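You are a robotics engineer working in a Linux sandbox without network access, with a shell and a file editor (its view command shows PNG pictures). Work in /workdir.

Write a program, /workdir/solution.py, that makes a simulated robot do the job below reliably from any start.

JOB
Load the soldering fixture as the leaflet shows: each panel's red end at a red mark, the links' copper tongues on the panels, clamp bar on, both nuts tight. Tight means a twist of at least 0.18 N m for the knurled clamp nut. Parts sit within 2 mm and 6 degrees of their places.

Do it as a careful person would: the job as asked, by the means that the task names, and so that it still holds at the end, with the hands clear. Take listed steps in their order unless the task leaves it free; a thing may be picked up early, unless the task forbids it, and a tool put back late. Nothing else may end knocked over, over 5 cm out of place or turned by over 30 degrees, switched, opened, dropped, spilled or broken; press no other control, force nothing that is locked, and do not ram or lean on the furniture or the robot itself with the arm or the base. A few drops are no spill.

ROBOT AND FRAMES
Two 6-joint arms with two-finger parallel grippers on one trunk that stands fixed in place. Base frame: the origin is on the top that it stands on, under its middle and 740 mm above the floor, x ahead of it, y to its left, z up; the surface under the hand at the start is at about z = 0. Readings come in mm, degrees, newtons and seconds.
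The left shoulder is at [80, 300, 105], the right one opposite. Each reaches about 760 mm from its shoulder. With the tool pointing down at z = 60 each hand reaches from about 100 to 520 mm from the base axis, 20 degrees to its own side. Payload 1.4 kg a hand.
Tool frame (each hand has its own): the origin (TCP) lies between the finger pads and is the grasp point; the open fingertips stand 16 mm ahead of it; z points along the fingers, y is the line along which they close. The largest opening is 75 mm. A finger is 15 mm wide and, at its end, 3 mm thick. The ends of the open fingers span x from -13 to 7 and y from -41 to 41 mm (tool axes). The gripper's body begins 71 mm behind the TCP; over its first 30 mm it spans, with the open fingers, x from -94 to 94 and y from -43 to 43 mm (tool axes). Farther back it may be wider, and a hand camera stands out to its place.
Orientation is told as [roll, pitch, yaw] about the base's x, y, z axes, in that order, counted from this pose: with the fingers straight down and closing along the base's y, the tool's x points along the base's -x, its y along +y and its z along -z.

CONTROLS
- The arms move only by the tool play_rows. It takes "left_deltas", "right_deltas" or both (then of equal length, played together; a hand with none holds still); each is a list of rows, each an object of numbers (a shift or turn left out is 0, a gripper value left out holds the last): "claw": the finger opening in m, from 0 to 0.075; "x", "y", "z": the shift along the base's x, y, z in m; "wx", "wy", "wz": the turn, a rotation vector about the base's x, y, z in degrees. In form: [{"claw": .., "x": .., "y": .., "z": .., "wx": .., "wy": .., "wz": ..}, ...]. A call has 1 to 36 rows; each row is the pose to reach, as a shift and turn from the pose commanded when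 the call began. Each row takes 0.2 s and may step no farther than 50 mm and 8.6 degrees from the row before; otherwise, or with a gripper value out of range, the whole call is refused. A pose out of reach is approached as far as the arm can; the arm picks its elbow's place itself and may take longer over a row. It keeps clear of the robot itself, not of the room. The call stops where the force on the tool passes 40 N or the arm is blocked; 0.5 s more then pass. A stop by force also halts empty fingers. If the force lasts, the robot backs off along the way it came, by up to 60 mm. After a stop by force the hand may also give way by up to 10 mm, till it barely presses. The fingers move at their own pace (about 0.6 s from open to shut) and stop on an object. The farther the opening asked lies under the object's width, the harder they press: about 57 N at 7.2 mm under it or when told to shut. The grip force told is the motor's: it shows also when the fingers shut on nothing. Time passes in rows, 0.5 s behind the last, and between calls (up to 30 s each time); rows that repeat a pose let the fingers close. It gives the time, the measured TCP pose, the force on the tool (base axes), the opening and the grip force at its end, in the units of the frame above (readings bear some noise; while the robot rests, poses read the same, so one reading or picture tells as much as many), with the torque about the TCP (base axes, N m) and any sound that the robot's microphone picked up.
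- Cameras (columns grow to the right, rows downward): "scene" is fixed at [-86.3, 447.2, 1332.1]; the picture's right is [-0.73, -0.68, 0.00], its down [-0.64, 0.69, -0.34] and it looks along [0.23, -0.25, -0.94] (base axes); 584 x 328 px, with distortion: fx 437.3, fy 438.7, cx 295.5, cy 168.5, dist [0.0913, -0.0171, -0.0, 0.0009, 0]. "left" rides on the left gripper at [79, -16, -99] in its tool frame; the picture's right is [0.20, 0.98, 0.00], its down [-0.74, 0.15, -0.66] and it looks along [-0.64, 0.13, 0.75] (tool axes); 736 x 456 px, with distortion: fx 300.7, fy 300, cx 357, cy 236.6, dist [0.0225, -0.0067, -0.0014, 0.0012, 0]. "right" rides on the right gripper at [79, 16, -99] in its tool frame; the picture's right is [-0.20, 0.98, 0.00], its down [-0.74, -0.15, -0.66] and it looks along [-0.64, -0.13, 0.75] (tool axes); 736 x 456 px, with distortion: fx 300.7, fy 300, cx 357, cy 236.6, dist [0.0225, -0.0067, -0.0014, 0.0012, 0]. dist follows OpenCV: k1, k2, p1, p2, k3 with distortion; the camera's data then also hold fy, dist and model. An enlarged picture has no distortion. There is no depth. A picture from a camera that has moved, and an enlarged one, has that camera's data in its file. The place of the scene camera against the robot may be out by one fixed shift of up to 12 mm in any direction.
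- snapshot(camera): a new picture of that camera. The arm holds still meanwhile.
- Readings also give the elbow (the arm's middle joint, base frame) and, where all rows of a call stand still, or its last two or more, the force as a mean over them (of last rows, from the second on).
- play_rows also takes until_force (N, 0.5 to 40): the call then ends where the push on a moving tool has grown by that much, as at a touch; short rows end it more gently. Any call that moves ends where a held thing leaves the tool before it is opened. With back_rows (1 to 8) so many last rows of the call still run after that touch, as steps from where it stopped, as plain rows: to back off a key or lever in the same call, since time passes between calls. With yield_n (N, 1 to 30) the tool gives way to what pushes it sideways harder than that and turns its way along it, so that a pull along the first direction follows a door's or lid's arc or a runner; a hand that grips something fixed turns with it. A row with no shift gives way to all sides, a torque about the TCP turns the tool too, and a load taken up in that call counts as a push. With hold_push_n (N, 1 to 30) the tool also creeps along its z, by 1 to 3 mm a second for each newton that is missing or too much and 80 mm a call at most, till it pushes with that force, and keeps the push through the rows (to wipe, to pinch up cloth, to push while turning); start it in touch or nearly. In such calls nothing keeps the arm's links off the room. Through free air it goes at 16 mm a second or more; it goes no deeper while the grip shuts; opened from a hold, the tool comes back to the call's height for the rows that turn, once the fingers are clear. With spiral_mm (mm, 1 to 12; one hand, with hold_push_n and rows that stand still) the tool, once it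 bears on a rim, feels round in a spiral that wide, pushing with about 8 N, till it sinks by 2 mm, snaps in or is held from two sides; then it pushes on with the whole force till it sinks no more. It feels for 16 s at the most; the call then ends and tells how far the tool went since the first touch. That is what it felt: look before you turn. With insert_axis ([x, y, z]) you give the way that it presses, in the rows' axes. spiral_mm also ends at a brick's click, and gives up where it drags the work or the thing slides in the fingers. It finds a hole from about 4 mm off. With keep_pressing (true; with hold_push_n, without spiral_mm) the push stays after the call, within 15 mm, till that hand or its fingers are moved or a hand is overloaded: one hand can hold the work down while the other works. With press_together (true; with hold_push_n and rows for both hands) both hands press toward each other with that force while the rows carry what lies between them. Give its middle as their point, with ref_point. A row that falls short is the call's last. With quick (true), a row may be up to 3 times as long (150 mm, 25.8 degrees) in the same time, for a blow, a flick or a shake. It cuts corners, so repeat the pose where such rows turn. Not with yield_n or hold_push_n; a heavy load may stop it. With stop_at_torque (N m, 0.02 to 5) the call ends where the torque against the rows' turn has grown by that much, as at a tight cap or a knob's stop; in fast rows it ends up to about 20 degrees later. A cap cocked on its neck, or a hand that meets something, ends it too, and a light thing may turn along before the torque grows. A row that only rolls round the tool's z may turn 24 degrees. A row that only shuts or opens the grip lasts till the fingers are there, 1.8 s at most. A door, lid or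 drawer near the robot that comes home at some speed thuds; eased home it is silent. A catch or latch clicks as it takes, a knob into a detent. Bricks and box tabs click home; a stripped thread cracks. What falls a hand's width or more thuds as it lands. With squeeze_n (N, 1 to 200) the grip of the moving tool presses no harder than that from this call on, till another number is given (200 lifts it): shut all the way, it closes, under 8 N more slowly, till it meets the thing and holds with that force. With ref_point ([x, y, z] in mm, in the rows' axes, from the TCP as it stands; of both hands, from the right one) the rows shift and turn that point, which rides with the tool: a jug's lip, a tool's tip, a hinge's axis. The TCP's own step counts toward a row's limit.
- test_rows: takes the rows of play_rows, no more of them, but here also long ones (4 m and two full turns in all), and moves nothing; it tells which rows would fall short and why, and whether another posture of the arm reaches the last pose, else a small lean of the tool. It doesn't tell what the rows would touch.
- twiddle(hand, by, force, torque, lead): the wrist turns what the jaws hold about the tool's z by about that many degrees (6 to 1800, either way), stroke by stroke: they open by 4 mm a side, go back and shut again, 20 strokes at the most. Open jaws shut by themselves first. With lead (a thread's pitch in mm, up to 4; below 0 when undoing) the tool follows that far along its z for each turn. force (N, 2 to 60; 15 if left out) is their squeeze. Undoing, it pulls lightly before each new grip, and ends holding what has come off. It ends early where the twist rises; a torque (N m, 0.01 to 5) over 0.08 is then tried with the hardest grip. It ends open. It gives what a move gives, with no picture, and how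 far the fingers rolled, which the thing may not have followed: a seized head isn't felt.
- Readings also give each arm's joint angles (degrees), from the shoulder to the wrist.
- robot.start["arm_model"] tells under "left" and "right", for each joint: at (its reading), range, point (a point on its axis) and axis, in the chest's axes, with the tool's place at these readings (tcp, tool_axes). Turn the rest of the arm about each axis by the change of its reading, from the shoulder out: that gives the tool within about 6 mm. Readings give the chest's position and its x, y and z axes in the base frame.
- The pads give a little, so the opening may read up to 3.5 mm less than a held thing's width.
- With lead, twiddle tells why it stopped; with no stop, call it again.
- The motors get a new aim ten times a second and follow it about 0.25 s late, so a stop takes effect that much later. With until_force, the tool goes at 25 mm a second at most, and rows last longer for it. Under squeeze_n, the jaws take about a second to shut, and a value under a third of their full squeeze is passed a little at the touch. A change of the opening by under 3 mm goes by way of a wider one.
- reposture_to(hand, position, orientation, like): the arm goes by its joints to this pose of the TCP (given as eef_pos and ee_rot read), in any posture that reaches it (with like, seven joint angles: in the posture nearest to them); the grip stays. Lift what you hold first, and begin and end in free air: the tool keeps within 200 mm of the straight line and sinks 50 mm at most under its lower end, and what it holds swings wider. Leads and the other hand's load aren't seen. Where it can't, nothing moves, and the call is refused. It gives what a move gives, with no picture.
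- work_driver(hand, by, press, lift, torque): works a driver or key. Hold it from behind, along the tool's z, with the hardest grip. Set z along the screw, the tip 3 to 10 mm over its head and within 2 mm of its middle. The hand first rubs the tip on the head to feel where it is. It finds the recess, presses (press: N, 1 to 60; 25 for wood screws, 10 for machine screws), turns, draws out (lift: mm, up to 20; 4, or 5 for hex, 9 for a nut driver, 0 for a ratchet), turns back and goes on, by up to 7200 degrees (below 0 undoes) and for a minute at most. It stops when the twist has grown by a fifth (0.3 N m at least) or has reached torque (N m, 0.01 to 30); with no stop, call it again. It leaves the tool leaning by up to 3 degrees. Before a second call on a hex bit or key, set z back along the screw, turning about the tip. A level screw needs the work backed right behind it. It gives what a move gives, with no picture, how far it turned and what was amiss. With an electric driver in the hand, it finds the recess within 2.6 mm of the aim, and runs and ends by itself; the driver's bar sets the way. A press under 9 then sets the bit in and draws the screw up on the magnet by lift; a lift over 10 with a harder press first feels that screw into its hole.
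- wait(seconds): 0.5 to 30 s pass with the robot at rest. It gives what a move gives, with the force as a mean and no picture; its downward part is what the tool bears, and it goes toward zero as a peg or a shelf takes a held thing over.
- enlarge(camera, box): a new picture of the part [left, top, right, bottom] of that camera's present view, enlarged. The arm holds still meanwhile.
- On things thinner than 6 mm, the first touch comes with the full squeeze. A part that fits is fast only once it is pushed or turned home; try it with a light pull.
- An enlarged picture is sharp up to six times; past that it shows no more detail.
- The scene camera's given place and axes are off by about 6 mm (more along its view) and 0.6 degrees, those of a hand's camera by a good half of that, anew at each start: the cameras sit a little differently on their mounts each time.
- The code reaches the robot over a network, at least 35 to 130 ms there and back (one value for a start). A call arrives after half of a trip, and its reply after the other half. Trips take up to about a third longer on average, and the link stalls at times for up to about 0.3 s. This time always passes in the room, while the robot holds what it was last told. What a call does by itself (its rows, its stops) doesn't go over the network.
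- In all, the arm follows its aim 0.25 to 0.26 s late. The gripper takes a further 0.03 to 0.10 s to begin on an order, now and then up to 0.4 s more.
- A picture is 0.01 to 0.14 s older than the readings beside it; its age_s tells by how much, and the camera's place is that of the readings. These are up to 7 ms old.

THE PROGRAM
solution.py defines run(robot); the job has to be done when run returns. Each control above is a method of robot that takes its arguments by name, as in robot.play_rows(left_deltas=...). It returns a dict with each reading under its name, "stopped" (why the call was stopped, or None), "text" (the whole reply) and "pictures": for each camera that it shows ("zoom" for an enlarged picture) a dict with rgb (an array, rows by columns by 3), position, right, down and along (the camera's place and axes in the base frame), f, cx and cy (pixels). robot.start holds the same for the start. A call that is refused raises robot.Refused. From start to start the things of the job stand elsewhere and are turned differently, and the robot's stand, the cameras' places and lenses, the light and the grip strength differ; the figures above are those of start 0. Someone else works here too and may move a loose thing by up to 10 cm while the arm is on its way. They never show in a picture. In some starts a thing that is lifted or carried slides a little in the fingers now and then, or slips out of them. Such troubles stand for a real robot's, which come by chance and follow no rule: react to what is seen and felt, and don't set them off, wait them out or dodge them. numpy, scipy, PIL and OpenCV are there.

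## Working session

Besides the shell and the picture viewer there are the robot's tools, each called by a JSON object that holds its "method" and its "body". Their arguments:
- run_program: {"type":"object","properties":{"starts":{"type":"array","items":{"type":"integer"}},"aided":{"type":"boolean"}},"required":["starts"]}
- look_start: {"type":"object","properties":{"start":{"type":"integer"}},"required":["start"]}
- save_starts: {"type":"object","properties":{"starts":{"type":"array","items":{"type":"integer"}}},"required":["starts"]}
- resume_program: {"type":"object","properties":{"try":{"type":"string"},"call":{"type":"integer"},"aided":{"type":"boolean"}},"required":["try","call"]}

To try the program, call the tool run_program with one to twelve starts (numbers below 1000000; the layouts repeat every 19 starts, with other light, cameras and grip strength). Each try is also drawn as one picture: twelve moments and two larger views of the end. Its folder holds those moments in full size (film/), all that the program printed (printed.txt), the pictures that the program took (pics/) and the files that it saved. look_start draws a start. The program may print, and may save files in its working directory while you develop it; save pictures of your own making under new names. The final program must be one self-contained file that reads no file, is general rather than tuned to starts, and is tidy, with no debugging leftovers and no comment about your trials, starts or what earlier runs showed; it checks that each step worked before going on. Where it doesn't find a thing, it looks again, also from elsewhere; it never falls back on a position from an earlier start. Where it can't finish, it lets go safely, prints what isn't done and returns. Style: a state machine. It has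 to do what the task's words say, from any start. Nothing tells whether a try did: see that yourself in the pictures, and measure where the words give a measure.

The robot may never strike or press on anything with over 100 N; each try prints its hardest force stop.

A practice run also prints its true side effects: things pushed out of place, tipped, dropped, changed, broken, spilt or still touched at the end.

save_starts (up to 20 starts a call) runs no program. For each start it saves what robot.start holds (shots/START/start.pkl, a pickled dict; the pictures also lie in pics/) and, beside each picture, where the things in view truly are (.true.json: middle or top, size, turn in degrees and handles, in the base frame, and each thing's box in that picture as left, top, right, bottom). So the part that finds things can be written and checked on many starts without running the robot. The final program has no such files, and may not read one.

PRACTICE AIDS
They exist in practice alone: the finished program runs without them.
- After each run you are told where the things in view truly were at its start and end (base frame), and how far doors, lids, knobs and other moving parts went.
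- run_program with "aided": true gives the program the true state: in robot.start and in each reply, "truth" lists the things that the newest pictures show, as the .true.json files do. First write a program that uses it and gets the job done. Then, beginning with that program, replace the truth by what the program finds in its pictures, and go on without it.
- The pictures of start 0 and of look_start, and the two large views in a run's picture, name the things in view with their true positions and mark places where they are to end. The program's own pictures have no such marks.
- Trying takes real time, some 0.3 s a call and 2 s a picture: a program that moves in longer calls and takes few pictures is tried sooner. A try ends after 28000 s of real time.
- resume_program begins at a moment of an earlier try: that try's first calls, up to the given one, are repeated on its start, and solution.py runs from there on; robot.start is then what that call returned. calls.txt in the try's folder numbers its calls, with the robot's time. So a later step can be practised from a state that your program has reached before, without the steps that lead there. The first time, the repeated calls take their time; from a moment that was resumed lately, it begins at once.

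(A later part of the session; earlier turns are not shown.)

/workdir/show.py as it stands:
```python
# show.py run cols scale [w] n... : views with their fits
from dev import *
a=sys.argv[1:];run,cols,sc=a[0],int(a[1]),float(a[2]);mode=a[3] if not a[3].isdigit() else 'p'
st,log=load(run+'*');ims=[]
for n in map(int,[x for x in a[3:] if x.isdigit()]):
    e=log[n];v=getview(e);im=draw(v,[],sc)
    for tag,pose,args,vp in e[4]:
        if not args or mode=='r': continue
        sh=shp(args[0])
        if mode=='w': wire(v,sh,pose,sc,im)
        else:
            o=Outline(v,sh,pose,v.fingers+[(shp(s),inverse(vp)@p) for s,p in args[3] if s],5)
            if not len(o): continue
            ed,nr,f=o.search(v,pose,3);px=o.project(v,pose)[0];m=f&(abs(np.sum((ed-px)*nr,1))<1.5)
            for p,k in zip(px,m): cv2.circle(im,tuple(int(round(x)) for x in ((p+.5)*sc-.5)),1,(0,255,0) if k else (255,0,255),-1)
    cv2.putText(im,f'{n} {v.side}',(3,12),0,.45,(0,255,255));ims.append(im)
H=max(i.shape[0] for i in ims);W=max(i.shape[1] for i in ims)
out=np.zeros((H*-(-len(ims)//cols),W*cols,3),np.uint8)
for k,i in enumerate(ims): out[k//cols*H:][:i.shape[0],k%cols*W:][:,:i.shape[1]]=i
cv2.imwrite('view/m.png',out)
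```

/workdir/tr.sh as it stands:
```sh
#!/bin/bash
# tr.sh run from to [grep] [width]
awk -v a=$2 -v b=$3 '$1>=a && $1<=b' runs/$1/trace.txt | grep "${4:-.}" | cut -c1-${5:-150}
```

{"method": "run_program", "body": {"starts": [77,78,79,80,81,82,83,100]}}

```text
start 77: the program ran to its end; ended at 912 s after 730 calls; force stops 0; side effects: none; picture: runs/060_start77/film.png
truly, at the start (base frame, mm): red-tipped solar panel middle [304.0, 208.0, 17.0], turned -116.0 degrees; red-tipped solar panel middle [264.0, 125.0, 17.0], turned 64.0 degrees; red-tipped solar panel middle [361.0, 180.0, 17.0], turned 64.0 degrees; red-tipped solar panel middle [321.0, 97.0, 17.0], turned -116.0 degrees; red-tipped solar panel middle [399.0, 110.0, 17.0], turned -116.0 degrees; tab link middle [147.0, -410.0, 11.0], turned -25.0 degrees; tab link middle [182.0, -554.0, 11.0], turned 24.0 degrees; tab link middle [245.0, -376.0, 12.0], turned -178.0 degrees; tab link middle [298.0, -609.0, 15.0], turned 135.0 degrees; clamp bar middle [390.0, -213.0, 6.0], turned -86.0 degrees; knurled clamp nut middle [374.0, -476.0, 12.0], turned -72.0 degrees; knurled clamp nut middle [365.0, -590.0, 12.0], turned -99.0 degrees; leaflet middle [569.0, -253.0, 133.0], turned -95.0 degrees; panel rest middle [341.0, 138.0, 8.0], turned -116.0 degrees; black parts tray middle [316.0, -542.0, 5.0], turned -99.0 degrees
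truly, at the end (base frame, mm): red-tipped solar panel middle [262.0, -132.0, 22.0], turned 180.0 degrees; red-tipped solar panel middle [262.0, -190.0, 22.0], turned 0.0 degrees; red-tipped solar panel middle [262.0, -74.0, 22.0], turned 0.0 degrees; red-tipped solar panel middle [262.0, -248.0, 22.0], turned 180.0 degrees; red-tipped solar panel middle [262.0, -306.0, 22.0], turned 0.0 degrees; tab link middle [228.0, -161.0, 23.0], turned 90.0 degrees; tab link middle [227.0, -277.0, 23.0], turned 90.0 degrees; tab link middle [297.0, -219.0, 23.0], turned -90.0 degrees; tab link middle [297.0, -103.0, 23.0], turned -90.0 degrees; clamp bar middle [263.0, -191.0, 29.0], turned -90.0 degrees; knurled clamp nut middle [262.0, -348.0, 43.0], turned -31.0 degrees; knurled clamp nut middle [262.0, -32.0, 43.0], turned 34.0 degrees; black parts tray middle [316.0, -542.0, 5.0], turned -99.0 degrees; panel rest middle [341.0, 138.0, 8.0], turned -116.0 degrees; leaflet middle [569.0, -253.0, 133.0], turned -95.0 degrees
The fixture is loaded and both nuts are tight.
real s 1463 cpu 143 calls 730

start 78: the program ran to its end; ended at 769 s after 698 calls; force stops 0; side effects: none; picture: runs/060_start78/film.png
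truly, at the start (base frame, mm): red-tipped solar panel middle [136.0, 186.0, 17.0], turned -103.0 degrees; red-tipped solar panel middle [115.0, 97.0, 17.0], turned 77.0 degrees; red-tipped solar panel middle [198.0, 172.0, 17.0], turned 77.0 degrees; red-tipped solar panel middle [177.0, 82.0, 17.0], turned -103.0 degrees; red-tipped solar panel middle [250.0, 113.0, 17.0], turned -103.0 degrees; tab link middle [178.0, -498.0, 15.0], turned -141.0 degrees; tab link middle [140.0, -581.0, 15.0], turned -112.0 degrees; tab link middle [269.0, -498.0, 15.0], turned -117.0 degrees; tab link middle [213.0, -587.0, 15.0], turned 82.0 degrees; clamp bar middle [359.0, -120.0, 6.0], turned -88.0 degrees; knurled clamp nut middle [455.0, -442.0, 8.0], turned -168.0 degrees; knurled clamp nut middle [260.0, -652.0, 12.0], turned -76.0 degrees; leaflet middle [559.0, -170.0, 133.0], turned -82.0 degrees; panel rest middle [188.0, 127.0, 8.0], turned -103.0 degrees; black parts tray middle [213.0, -554.0, 5.0], turned -112.0 degrees
truly, at the end (base frame, mm): red-tipped solar panel middle [262.0, -132.0, 22.0], turned 180.0 degrees; red-tipped solar panel middle [262.0, -306.0, 22.0], turned 0.0 degrees; red-tipped solar panel middle [262.0, -190.0, 22.0], turned 0.0 degrees; red-tipped solar panel middle [262.0, -248.0, 22.0], turned 180.0 degrees; red-tipped solar panel middle [262.0, -74.0, 22.0], turned 0.0 degrees; tab link middle [297.0, -103.0, 23.0], turned -90.0 degrees; tab link middle [227.0, -161.0, 23.0], turned 90.0 degrees; tab link middle [228.0, -277.0, 23.0], turned 90.0 degrees; tab link middle [296.0, -219.0, 23.0], turned -90.0 degrees; clamp bar middle [263.0, -191.0, 29.0], turned -90.0 degrees; knurled clamp nut middle [262.0, -348.0, 43.0],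 turned -129.0 degrees; knurled clamp nut middle [262.0, -32.0, 43.0], turned -23.0 degrees; black parts tray middle [213.0, -554.0, 5.0], turned -112.0 degrees; panel rest middle [188.0, 127.0, 8.0], turned -103.0 degrees; leaflet middle [559.0, -170.0, 133.0], turned -82.0 degrees
The fixture is loaded and both nuts are tight.
real s 1226 cpu 96 calls 698

start 79: the program ran to its end; ended at 765 s after 685 calls; force stops 0; side effects: none; picture: runs/060_start79/film.png
truly, at the start (base frame, mm): red-tipped solar panel middle [135.0, 119.0, 17.0], turned -73.0 degrees; red-tipped solar panel middle [163.0, 31.0, 17.0], turned 107.0 degrees; red-tipped solar panel middle [196.0, 138.0, 17.0], turned 107.0 degrees; red-tipped solar panel middle [224.0, 50.0, 17.0], turned -73.0 degrees; red-tipped solar panel middle [271.0, 113.0, 17.0], turned -73.0 degrees; tab link middle [165.0, -367.0, 11.0], turned 27.0 degrees; tab link middle [151.0, -534.0, 11.0], turned -88.0 degrees; tab link middle [295.0, -462.0, 15.0], turned -90.0 degrees; tab link middle [287.0, -589.0, 15.0], turned -175.0 degrees; clamp bar middle [379.0, -169.0, 6.0], turned 88.0 degrees; knurled clamp nut middle [365.0, -433.0, 12.0], turned 103.0 degrees; knurled clamp nut middle [361.0, -523.0, 12.0], turned -23.0 degrees; leaflet middle [581.0, -210.0, 133.0], turned -94.0 degrees; black parts tray middle [297.0, -515.0, 5.0], turned -90.0 degrees; panel rest middle [210.0, 94.0, 8.0], turned -73.0 degrees
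truly, at the end (base frame, mm): red-tipped solar panel middle [262.0, -248.0, 22.0], turned 180.0 degrees; red-tipped solar panel middle [262.0, -306.0, 22.0], turned 0.0 degrees; red-tipped solar panel middle [262.0, -190.0, 22.0], turned 0.0 degrees; red-tipped solar panel middle [262.0, -132.0, 22.0], turned -180.0 degrees; red-tipped solar panel middle [262.0, -74.0, 22.0], turned 0.0 degrees; tab link middle [227.0, -161.0, 23.0], turned 90.0 degrees; tab link middle [228.0, -277.0, 23.0], turned 90.0 degrees; tab link middle [297.0, -219.0, 23.0], turned -90.0 degrees; tab link middle [297.0, -103.0, 23.0], turned -90.0 degrees; clamp bar middle [262.0, -191.0, 29.0], turned 90.0 degrees; knurled clamp nut middle [262.0, -32.0, 43.0], turned 117.0 degrees; knurled clamp nut middle [262.0, -348.0, 43.0], turned -74.0 degrees; black parts tray middle [297.0, -515.0, 5.0], turned -90.0 degrees; panel rest middle [210.0, 94.0, 8.0], turned -73.0 degrees; leaflet middle [581.0, -210.0, 133.0], turned -94.0 degrees
The fixture is loaded and both nuts are tight.
real s 1198 cpu 85 calls 685

start 80: the program ran to its end; ended at 810 s after 600 calls; force stops 0; side effects: none; picture: runs/060_start80/film.png
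truly, at the start (base frame, mm): red-tipped solar panel middle [304.0, 369.0, 17.0], turned -106.0 degrees; red-tipped solar panel middle [279.0, 281.0, 17.0], turned 74.0 degrees; red-tipped solar panel middle [366.0, 352.0, 17.0], turned 74.0 degrees; red-tipped solar panel middle [340.0, 263.0, 17.0], turned -106.0 degrees; red-tipped solar panel middle [414.0, 290.0, 17.0], turned -106.0 degrees; tab link middle [172.0, -453.0, 11.0], turned 54.0 degrees; tab link middle [265.0, -289.0, 15.0], turned -79.0 degrees; tab link middle [293.0, -437.0, 15.0], turned -173.0 degrees; clamp bar middle [438.0, -122.0, 6.0], turned 93.0 degrees; knurled clamp nut middle [347.0, -311.0, 12.0], turned 155.0 degrees; knurled clamp nut middle [397.0, -397.0, 10.0], turned 118.0 degrees; panel rest middle [353.0, 308.0, 8.0], turned -106.0 degrees; black parts tray middle [277.0, -341.0, 5.0], turned -79.0 degrees; leaflet middle [586.0, -20.0, 133.0], turned -91.0 degrees
truly, at the end (base frame, mm): red-tipped solar panel middle [262.0, -48.0, 22.0], turned -180.0 degrees; red-tipped solar panel middle [262.0, -106.0, 22.0], turned 0.0 degrees; red-tipped solar panel middle [262.0, 126.0, 22.0], turned 0.0 degrees; red-tipped solar panel middle [262.0, 10.0, 22.0], turned 0.0 degrees; red-tipped solar panel middle [262.0, 68.0, 22.0], turned 180.0 degrees; tab link middle [227.0, 39.0, 23.0], turned 90.0 degrees; tab link middle [296.0, 97.0, 23.0], turned -90.0 degrees; tab link middle [228.0, -77.0, 23.0], turned 90.0 degrees; tab link middle [296.0, -19.0, 23.0], turned -90.0 degrees; clamp bar middle [262.0, 9.0, 29.0], turned 90.0 degrees; knurled clamp nut middle [262.0, -148.0, 43.0], turned 148.0 degrees; knurled clamp nut middle [262.0, 168.0, 43.0], turned 62.0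 degrees; black parts tray middle [277.0, -342.0, 5.0], turned -79.0 degrees; panel rest middle [353.0, 308.0, 8.0], turned -106.0 degrees
The fixture is loaded and both nuts are tight.
real s 1264 cpu 95 calls 600

start 81: the program ran to its end; ended at 1430 s after 1325 calls; force stops 0; side effects: none; picture: runs/060_start81/film.png
truly, at the start (base frame, mm): red-tipped solar panel middle [250.0, 310.0, 17.0], turned -102.0 degrees; red-tipped solar panel middle [232.0, 220.0, 17.0], turned 78.0 degrees; red-tipped solar panel middle [313.0, 297.0, 17.0], turned 78.0 degrees; red-tipped solar panel middle [295.0, 207.0, 17.0], turned -102.0 degrees; red-tipped solar panel middle [367.0, 239.0, 17.0], turned -102.0 degrees; tab link middle [163.0, -348.0, 16.0], turned 13.0 degrees; tab link middle [162.0, -465.0, 11.0], turned 120.0 degrees; tab link middle [246.0, -369.0, 15.0], turned -77.0 degrees; clamp bar middle [366.0, -56.0, 6.0], turned -83.0 degrees; knurled clamp nut middle [320.0, -307.0, 12.0], turned 164.0 degrees; knurled clamp nut middle [498.0, -381.0, 8.0], turned 45.0 degrees; panel rest middle [304.0, 252.0, 8.0], turned -102.0 degrees; black parts tray middle [260.0, -420.0, 5.0], turned -77.0 degrees; leaflet middle [578.0, -43.0, 133.0], turned -94.0 degrees
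truly, at the end (base frame, mm): red-tipped solar panel middle [262.0, -206.0, 22.0], turned 0.0 degrees; red-tipped solar panel middle [262.0, -148.0, 22.0], turned -180.0 degrees; red-tipped solar panel middle [262.0, -32.0, 22.0], turned 180.0 degrees; red-tipped solar panel middle [262.0, -90.0, 22.0], turned 0.0 degrees; red-tipped solar panel middle [262.0, 26.0, 22.0], turned 0.0 degrees; tab link middle [228.0, -177.0, 23.0], turned 90.0 degrees; tab link middle [297.0, -3.0, 23.0], turned -90.0 degrees; tab link middle [296.0, -119.0, 23.0], turned -90.0 degrees; tab link middle [228.0, -61.0, 23.0], turned 90.0 degrees; clamp bar middle [262.0, -89.0, 29.0], turned -90.0 degrees; knurled clamp nut middle [262.0, -248.0, 43.0], turned -148.0 degrees; knurled clamp nut middle [262.0, 68.0, 43.0], turned -171.0 degrees; black parts tray middle [284.0, -407.0, 5.0], turned -73.0 degrees; panel rest middle [304.0, 252.0, 8.0], turned -102.0 degrees
Setback with the link between panels 4 and 5: the part does not lie under the hand as it seemed to.
The fixture is loaded and both nuts are tight.
real s 2477 cpu 103 calls 1325

start 82: the program ran to its end; ended at 974 s after 881 calls; force stops 0; side effects: none; picture: runs/060_start82/film.png
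truly, at the start (base frame, mm): red-tipped solar panel middle [81.0, 550.0, 17.0], turned -52.0 degrees; red-tipped solar panel middle [137.0, 477.0, 17.0], turned 128.0 degrees; red-tipped solar panel middle [131.0, 589.0, 17.0], turned 128.0 degrees; red-tipped solar panel middle [187.0, 516.0, 17.0], turned -52.0 degrees; red-tipped solar panel middle [210.0, 591.0, 17.0], turned -52.0 degrees; tab link middle [183.0, -114.0, 15.0], turned 90.0 degrees; tab link middle [169.0, -206.0, 15.0], turned -85.0 degrees; tab link middle [214.0, 9.0, 11.0], turned 7.0 degrees; tab link middle [224.0, -202.0, 15.0], turned -85.0 degrees; clamp bar middle [352.0, 237.0, 6.0], turned -95.0 degrees; knurled clamp nut middle [283.0, -131.0, 12.0], turned -49.0 degrees; knurled clamp nut middle [380.0, -141.0, 8.0], turned 17.0 degrees; leaflet middle [559.0, 92.0, 133.0], turned -85.0 degrees; black parts tray middle [222.0, -149.0, 5.0], turned -85.0 degrees; panel rest middle [159.0, 552.0, 8.0], turned -52.0 degrees
truly, at the end (base frame, mm): red-tipped solar panel middle [262.0, 152.0, 21.0], turned 180.0 degrees; red-tipped solar panel middle [262.0, 326.0, 21.0], turned 0.0 degrees; red-tipped solar panel middle [262.0, 94.0, 22.0], turned 0.0 degrees; red-tipped solar panel middle [262.0, 210.0, 21.0], turned 0.0 degrees; red-tipped solar panel middle [262.0, 268.0, 21.0], turned -180.0 degrees; tab link middle [296.0, 297.0, 23.0], turned -89.0 degrees; tab link middle [296.0, 181.0, 23.0], turned -90.0 degrees; tab link middle [227.0, 239.0, 23.0], turned 90.0 degrees; tab link middle [227.0, 123.0, 23.0], turned 90.0 degrees; clamp bar middle [262.0, 211.0, 29.0], turned -90.0 degrees; knurled clamp nut middle [262.0, 368.0, 43.0], turned -94.0 degrees; knurled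 clamp nut middle [262.0, 52.0, 43.0], turned -44.0 degrees; panel rest middle [159.0, 552.0, 8.0], turned -52.0 degrees; black parts tray middle [222.0, -149.0, 5.0], turned -85.0 degrees
Setback with the clamp bar: the part does not go into its place.
Setback with the clamp bar: the bar's end is not seen.
Setback with the clamp bar: the part is not where it was.
The fixture is loaded and both nuts are tight.
real s 1612 cpu 162 calls 881

start 83: the program ran to its end; ended at 771 s after 602 calls; force stops 0; side effects: none; picture: runs/060_start83/film.png
truly, at the start (base frame, mm): red-tipped solar panel middle [187.0, 237.0, 17.0], turned -78.0 degrees; red-tipped solar panel middle [206.0, 147.0, 17.0], turned 102.0 degrees; red-tipped solar panel middle [250.0, 250.0, 17.0], turned 102.0 degrees; red-tipped solar panel middle [269.0, 160.0, 17.0], turned -78.0 degrees; red-tipped solar panel middle [322.0, 218.0, 17.0], turned -78.0 degrees; tab link middle [228.0, -411.0, 15.0], turned -65.0 degrees; tab link middle [153.0, -540.0, 11.0], turned -34.0 degrees; tab link middle [293.0, -316.0, 15.0], turned 137.0 degrees; tab link middle [290.0, -454.0, 15.0], turned -88.0 degrees; clamp bar middle [368.0, -95.0, 6.0], turned -89.0 degrees; knurled clamp nut middle [451.0, -470.0, 8.0], turned 179.0 degrees; knurled clamp nut middle [334.0, -471.0, 12.0], turned -103.0 degrees; black parts tray middle [291.0, -401.0, 5.0], turned -88.0 degrees; panel rest middle [259.0, 205.0, 8.0], turned -78.0 degrees
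truly, at the end (base frame, mm): red-tipped solar panel middle [262.0, -90.0, 22.0], turned 0.0 degrees; red-tipped solar panel middle [262.0, -206.0, 22.0], turned 0.0 degrees; red-tipped solar panel middle [262.0, -32.0, 22.0], turned -180.0 degrees; red-tipped solar panel middle [262.0, 26.0, 22.0], turned 0.0 degrees; red-tipped solar panel middle [262.0, -148.0, 22.0], turned 180.0 degrees; tab link middle [227.0, -177.0, 23.0], turned 90.0 degrees; tab link middle [228.0, -61.0, 23.0], turned 90.0 degrees; tab link middle [297.0, -3.0, 23.0], turned -90.0 degrees; tab link middle [296.0, -119.0, 23.0], turned -90.0 degrees; clamp bar middle [263.0, -89.0, 29.0], turned -90.0 degrees; knurled clamp nut middle [262.0, 68.0, 43.0], turned 143.0 degrees; knurled clamp nut middle [262.0, -248.0, 43.0], turned -67.0 degrees; black parts tray middle [291.0, -401.0, 5.0], turned -88.0 degrees; panel rest middle [259.0, 205.0, 8.0], turned -78.0 degrees; leaflet middle [542.0, -143.0, 133.0], turned -87.0 degrees
The fixture is loaded and both nuts are tight.
real s 1204 cpu 94 calls 602

start 100: the program ran to its end; ended at 1072 s after 972 calls; force stops 0; side effects: none; picture: runs/060_start100/film.png
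truly, at the start (base frame, mm): red-tipped solar panel middle [250.0, 310.0, 17.0], turned -102.0 degrees; red-tipped solar panel middle [232.0, 220.0, 17.0], turned 78.0 degrees; red-tipped solar panel middle [313.0, 297.0, 17.0], turned 78.0 degrees; red-tipped solar panel middle [295.0, 207.0, 17.0], turned -102.0 degrees; red-tipped solar panel middle [367.0, 239.0, 17.0], turned -102.0 degrees; tab link middle [163.0, -348.0, 16.0], turned 13.0 degrees; tab link middle [162.0, -465.0, 11.0], turned 120.0 degrees; tab link middle [246.0, -369.0, 15.0], turned -77.0 degrees; tab link middle [270.0, -472.0, 15.0], turned -77.0 degrees; clamp bar middle [366.0, -56.0, 6.0], turned -83.0 degrees; knurled clamp nut middle [320.0, -307.0, 12.0], turned 164.0 degrees; knurled clamp nut middle [498.0, -381.0, 8.0], turned 45.0 degrees; panel rest middle [304.0, 252.0, 8.0], turned -102.0 degrees; black parts tray middle [260.0, -420.0, 5.0], turned -77.0 degrees; leaflet middle [578.0, -43.0, 133.0], turned -94.0 degrees
truly, at the end (base frame, mm): red-tipped solar panel middle [262.0, 26.0, 22.0], turned 0.0 degrees; red-tipped solar panel middle [262.0, -148.0, 22.0], turned -180.0 degrees; red-tipped solar panel middle [262.0, -206.0, 22.0], turned 0.0 degrees; red-tipped solar panel middle [262.0, -90.0, 22.0], turned 0.0 degrees; red-tipped solar panel middle [262.0, -32.0, 22.0], turned 180.0 degrees; tab link middle [228.0, -177.0, 23.0], turned 90.0 degrees; tab link middle [297.0, -3.0, 23.0], turned -90.0 degrees; tab link middle [296.0, -119.0, 23.0], turned -90.0 degrees; tab link middle [228.0, -61.0, 23.0], turned 90.0 degrees; clamp bar middle [262.0, -90.0, 29.0], turned -90.0 degrees; knurled clamp nut middle [262.0, -248.0, 43.0], turned 38.0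 degrees; knurled clamp nut middle [262.0, 68.0, 43.0], turned 9.0 degrees; black parts tray middle [289.0, -425.0, 5.0], turned -77.0 degrees; panel rest middle [304.0, 252.0, 8.0], turned -102.0 degrees
Setback with the link between panels 4 and 5: the right hand cannot get there.
Setback with the link between panels 4 and 5: the right hand cannot get there.
The fixture is loaded and both nuts are tight.
real s 1825 cpu 121 calls 972
```

```bash
cd /workdir && cp -r src src_bak_060; n=$(grep -n "plan clamp bar" runs/060_start82/trace.txt | head -1 | cut -d: -f2 | cut -d' ' -f1); echo $n; ./tr.sh 060_start82 $n 620 "seat\|push\|PRINT\|plan\|stopped\|set down\|STATE\|seen clamp" 130 | head -120
```

```text
494
494 STATE CHOOSE
494 plan clamp bar left (352.9 236.1 -1.2 y84.6 t0.4)->(262.1 208.7 23.0 y90.2 t0.0) lean0 True c7
494 STATE APPROACH
496   seen clamp bar v495 (353.2 241.0 1.6 y85.2 t0.1) sh1.00 n173 m171
497 STATE GRASP
503 STATE CARRY
505 STATE SEAT
508 seat [ 3.5 -2.4 29.4 -0.2 -0.6 -0.6] 5.82 [ 2.2 -0.3 -1.3]
511 seat [-6.6 0.5 20.5 -0.3 -0.6 -0.1] 7.01 [ 0.5 -0.3 -0.6]
514 seat [-2.1 0.7 20.1 0.2 0.2 -0. ] 2.22 [-2.4 -1. -3.1]
517 seat [ 8.2 0.4 20.6 0.2 0. 0. ] 8.32 [-1.8 0.7 -2.2]
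520 seat [-6.6 0.4 21.2 -0. 0. 0.2] 7.06 [ 0.7 0.5 -3.5]
523 seat [-1.6 -0.7 21.3 -0.1 0.1 0.1] 2.04 [ 0.4 -1.4 -0.5]
526 seat [ 7.9 -0.3 21.2 -0.1 0.2 -0.3] 8.65 [ 2.5 -1.8 -1.3]
529 seat [-7.4 0.9 21.3 -0.1 -0.1 0.3] 8.22 [-0.5 0.4 -2.6]
532 seat [ 6.9 -0.2 21.1 -0.1 0. -0.2] 7.35 [-0.2 -1. -0.9]
535 seat [-6.9 -0.3 20. 0.4 -0.2 -0. ] 6.94 [-3. 2. -3.7]
538 seat [-2.8 -1.2 21.8 -0.1 -0.2 -0.1] 3.20 [ 1.7 -1.8 -0.8]
541 seat [ 0.1 0.3 20.9 -0.1 -0.1 -0. ] 0.34 [ 0.9 -1.1 -1.6]
544 push [ 1. -0.3 12.6 -0.5 0.3 0.1] 10.50 [ 0.1 -0.6 -0.9]
547 push [ 0.8 -0.3 1.1 0.1 0.1 0.1] -1.50 [-0.7 0.3 -0.9]
550 push [ 8.4 -0.1 -0.2 0.1 -0. 0.1] -3.50 [1.2 2.4 3.1]
553 seat [-0.6 1.9 18.6 0.7 -2. 0.3] 2.83 [ 1.3 2. -3.7]
556 seat [-6.2 0.9 23.3 -0. 0.7 -0.6] 7.90 [-0.9 -1.2 -2.3]
559 seat [ 5.8 -0.9 23.1 -0.3 0.9 -0.1] 6.00 [-1.4 -1.6 -1.6]
562 seat [-7.8 0.2 20.1 0.3 0.2 0. ] 7.89 [-2.1 0.9 -4. ]
565 seat [ 6.9 -0.8 20.4 -0. 0.2 0.1] 7.14 [ 0.1 -1.2 -1.8]
568 seat [-6.9 0.5 20.9 0.1 0.2 0.2] 7.37 [ 0. 0.8 -2.7]
571 seat [ 5.9 -0.4 20.7 -0.1 -0.3 -0.1] 6.06 [ 1.4 -1. -2.2]
574 seat [-5.7 0.1 20.8 -0.1 -0.4 0.1] 5.96 [-0.3 1.2 -2.8]
575 PRINT Setback with the clamp bar: the part does not go into its place.
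575 STATE RECOVER
576 STATE CARRY
579 STATE SET_DOWN
583 set down [-0.3 0.3 -0.6 -0.1 -0. -0.1] [1.6 3. 4.5]
585 STATE CHOOSE
585 plan clamp bar left (400.0 460.0 0.0 y90.2 t0.0)->(262.1 208.7 23.0 y90.2 t0.0) lean0 True c6
585 STATE APPROACH
589   seen clamp bar v588 (399.5 463.1 1.6 y90.1 t0.2) sh1.00 n173 m171
590 STATE GRASP
596 STATE CARRY
598 STATE SEAT
603 PRINT Setback with the clamp bar: the bar's end is not seen.
603 STATE RECOVER
604 STATE CARRY
606 STATE SET_DOWN
611 set down [ -0.1 -0.2 -15.7 0.2 0.1 0.1] [-0.3 -0.5 -1.5]
613 STATE CHOOSE
619 plan clamp bar left (140.0 160.0 0.0 y90.2 t0.0)->(262.1 208.7 23.0 y90.2 t0.0) lean14 True c15
619 STATE APPROACH
```

```bash
cd /workdir && ./tr.sh 060_start82 505 552 "bar end\|seat\|push" 150; ./tr.sh 060_start82 596 700 "bar end\|seat\|push\|PRINT\|plan\|stopped\|set down\|seen clamp\|reach" 170 | head -40; python3 show.py 060_start82 3 0.6 p 510 513 516 519 522 525
```

```text
508 bar end v507 (263.5 212.5 52.0 y89.7 t0.4) sh0.92 n47 m38 d[ 2.7 0. 0. -0. -0.1 -0.1] [1.2 0.2 0.7 0.5 0.4 0.1]
508 seat [ 3.5 -2.4 29.4 -0.2 -0.6 -0.6] 5.82 [ 2.2 -0.3 -1.3]
511 bar end v510 (260.9 202.5 43.6 y90.1 t0.6) sh0.93 n55 m47 d[-8.1 -0. 0.1 0. -0. -0. ] [1.1 0.2 0.7 0.5 0.4 0.1]
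511 seat [-6.6 0.5 20.5 -0.3 -0.6 -0.1] 7.01 [ 0.5 -0.3 -0.6]
514 bar end v513 (260.6 207.0 43.2 y90.3 t0.3) sh0.89 n50 m38 d[ 0.5 -0.2 0.1 0.1 -0. 0. ] [1.1 0.2 0.7 0.5 0.4 0.1]
514 seat [-2.1 0.7 20.1 0.2 0.2 -0. ] 2.22 [-2.4 -1. -3.1]
517 bar end v516 (261.1 217.3 43.5 y90.3 t0.2) sh0.90 n47 m37 d[ 8.7 -0.1 0.1 0. 0. 0. ] [1.2 0.2 0.7 0.5 0.4 0.1]
517 seat [ 8.2 0.4 20.6 0.2 0. 0. ] 8.32 [-1.8 0.7 -2.2]
520 bar end v519 (261.1 202.5 44.1 y90.4 t0.2) sh0.89 n51 m39 d[-8.8 -0.1 0.1 0. 0. 0. ] [1.1 0.2 0.7 0.5 0.4 0.1]
520 seat [-6.6 0.4 21.2 -0. 0. 0.2] 7.06 [ 0.7 0.5 -3.5]
523 bar end v522 (262.4 207.3 44.1 y90.3 t0.3) sh0.89 n51 m39 d[-0. -0. 0.1 0. -0. 0. ] [1.1 0.2 0.7 0.5 0.4 0.1]
523 seat [-1.6 -0.7 21.3 -0.1 0.1 0.1] 2.04 [ 0.4 -1.4 -0.5]
526 bar end v525 (262.0 216.9 43.9 y89.9 t0.3) sh0.90 n46 m36 d[ 8.8 -0.1 0.1 0. -0. -0. ] [1.2 0.2 0.7 0.5 0.4 0.1]
526 seat [ 7.9 -0.3 21.2 -0.1 0.2 -0.3] 8.65 [ 2.5 -1.8 -1.3]
529 bar end v528 (260.9 201.5 44.1 y90.5 t0.1) sh0.91 n50 m40 d[-8.8 -0.1 0.1 0. 0. -0. ] [1.1 0.2 0.7 0.5 0.4 0.1]
529 seat [-7.4 0.9 21.3 -0.1 -0.1 0.3] 8.22 [-0.5 0.4 -2.6]
532 bar end v531 (262.0 215.7 43.8 y90.0 t0.2) sh0.92 n49 m41 d[ 8.5 -0.1 0.1 0. -0. 0. ] [1.2 0.2 0.7 0.5 0.4 0.1]
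532 seat [ 6.9 -0.2 21.1 -0.1 0. -0.2] 7.35 [-0.2 -1. -0.9]
535 bar end v534 (262.3 202.0 43.3 y90.2 t0.4) sh0.89 n50 m36 d[-9. -0.5 0.2 0.2 -0. 0. ] [1.1 0.2 0.7 0.5 0.4 0.1]
535 seat [-6.9 -0.3 20. 0.4 -0.2 -0. ] 6.94 [-3. 2. -3.7]
538 bar end v537 (262.8 206.3 45.1 y90.2 t0.2) sh0.89 n48 m36 d[ 0.6 -0. 0. 0. 0. 0.1] [1.1 0.2 0.7 0.5 0.4 0.1]
538 seat [-2.8 -1.2 21.8 -0.1 -0.2 -0.1] 3.20 [ 1.7 -1.8 -0.8]
541 bar end v540 (261.3 209.1 44.1 y90.3 t0.1) sh0.89 n51 m39 d[-0.1 -0. 0.1 0. -0. 0. ] [1.1 0.2 0.7 0.5 0.4 0.1]
541 seat [ 0.1 0.3 20.9 -0.1 -0.1 -0. ] 0.34 [ 0.9 -1.1 -1.6]
544 bar end v543 (262.0 210.0 35.9 y90.4 t0.6) sh0.91 n51 m41 d[-0.3 -0. 0. 0. -0. -0. ] [1.1 0.2 0.7 0.5 0.4 0.1]
544 push [ 1. -0.3 12.6 -0.5 0.3 0.1] 10.50 [ 0.1 -0.6 -0.9]
547 bar end v546 (261.9 209.8 24.4 y90.3 t0.2) sh0.92 n57 m47 d[ 0. -0.1 0.1 0. 0.1 0.1] [1.1 0.2 0.7 0.5 0.4 0.1]
547 push [ 0.8 -0.3 1.1 0.1 0.1 0.1] -1.50 [-0.7 0.3 -0.9]
550 bar end v549 (261.7 217.3 23.0 y90.4 t0.1) sh0.92 n56 m45 d[ 8.1 -0.1 0.1 0. 0.1 0.1] [1.1 0.2 0.7 0.5 0.4 0.1]
550 push [ 8.4 -0.1 -0.2 0.1 -0. 0.1] -3.50 [1.2 2.4 3.1]
601 bar end v600 (263.1 215.7 54.2 y90.2 t1.1) sh1.00 n49 m49 d[ 6. -0.2 0.1 0.1 0.1 0. ] [10. 0.3 0.5 0.5 0.3 0.1]
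603 bar end v602 (263.1 218.6 54.2 y90.2 t1.1) sh1.00 n49 m49 d[ 9. -0.1 0.1 0.1 0.1 0. ] [10. 0.3 0.5 0.5 0.3 0.1]
603 PRINT Setback with the clamp bar: the bar's end is not seen.
606 reach ["left hand out of reach, approached as far as the arm can: row 2 (row 2: the arm would meet the robot's body; short by 8.0 mm and 0.0 degrees)"]
608 reach ["left hand out of reach, approached as far as the arm can: row 2 (row 2: the arm would meet the robot's body; short by 7.0 mm and 0.0 degrees)"]
611 reach ["left hand out of reach, approached as far as the arm can: row 3 (row 3: the arm would meet the robot's body; short by 3.0 mm and 0.0 degrees)"]
611 set down [ -0.1 -0.2 -15.7 0.2 0.1 0.1] [-0.3 -0.5 -1.5]
619 plan clamp bar left (140.0 160.0 0.0 y90.2 t0.0)->(262.1 208.7 23.0 y90.2 t0.0) lean14 True c15
622 PRINT Setback with the clamp bar: the part is not where it was.
627   seen clamp bar v626 (140.1 156.9 -0.8 y90.4 t0.1) sh0.98 n210 m200
633 plan clamp bar left (140.1 156.9 -0.8 y90.4 t0.1)->(262.1 208.7 23.0 y90.2 t0.0) lean0 True c23
635   seen clamp bar v634 (140.2 158.2 1.1 y90.0 t0.1) sh1.00 n175 m174
648 bar end v647 (259.6 207.0 52.0 y89.7 t1.3) sh1.00 n54 m54 d[-0.7 -0.1 0.1 0.1 -0.2 -0. ] [0.8 0.3 0.5 0.5 0.3 0.1]
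648 seat [-3. 1.8 29.6 0.3 1.2 -0.4] 4.56 [-1.4 0.3 -2.7]
651 bar end v650 (263.0 208.6 43.7 y90.1 t0.2) sh1.00 n54 m54 d[ 0.5 -0.1 0. 0. -0.3 -0. ] [0.7 0.3 0.6 0.5 0.3 0.1]
651 seat [-1. -1.5 21.9 0. 0. 0.1] 1.96 [ 0.3 0.4 -1.6]
654 bar end v653 (261.2 209.8 42.4 y90.1 t0.3) sh1.00 n43 m43 d[-0.2 -0.1 0.1 0. -0.2 -0. ] [0.8 0.3 0.6 0.5 0.3 0.1]
654 seat [ 0.2 0.2 20.5 0.3 -0.1 0. ] 0.34 [ 1.3 -1.4 -1.1]
657 bar end v656 (261.2 209.6 33.5 y90.2 t0.8) sh0.86 n37 m24 d[ 0. 0.1 -0.3 -0. -0.5 -0.1] [0.8 0.3 0.6 0.5 0.3 0.1]
657 push [ 0.2 0. 11.5 -0.6 0.4 0. ] 10.50 [ 1. -0.9 -0.9]
660 bar end v659 (261.2 209.4 22.5 y90.1 t0.4) sh0.88 n46 m34 d[ 0.2 0. -0.1 0. -0.3 -0. ] [0.8 0.3 0.6 0.5 0.3 0.1]
660 push [ 0.1 0.2 0.4 -0.3 0.1 -0.1] -1.50 [-1.6 1.3 -1.2]
663 plan nut beside panel 1 left (284.3 -133.5 7.2 y-1.6 t1.6)->(261.7 366.6 35.0 y-179.8 t0.0) lean0 True c3
678 seat [-2. 0. 15.6 0.3 -0.1 0. ] 1.97 [ 2.2 -0.7 1.2]
680 seat [-0.7 0.7 12.6 0.5 -0.1 -0. ] 0.98 [-0.5 0. -1. ]
682 seat [-0.3 -0.6 10.5 -0.2 0.2 0. ] 0.65 [-0.8 -0.3 0.5]
684 push [-0.8 -0.5 7. -0.1 0.2 -0. ] 4.50 [ 1. -0.3 3.3]
686 push [-0.7 -0.4 6.9 -0. -0.1 -0. ] 2.50 [1.9 0. 5.2]
688 push [-0.7 -0.4 6.9 -0.1 -0.1 -0. ] 0.50 [ 0.2 -0.5 7.9]
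```

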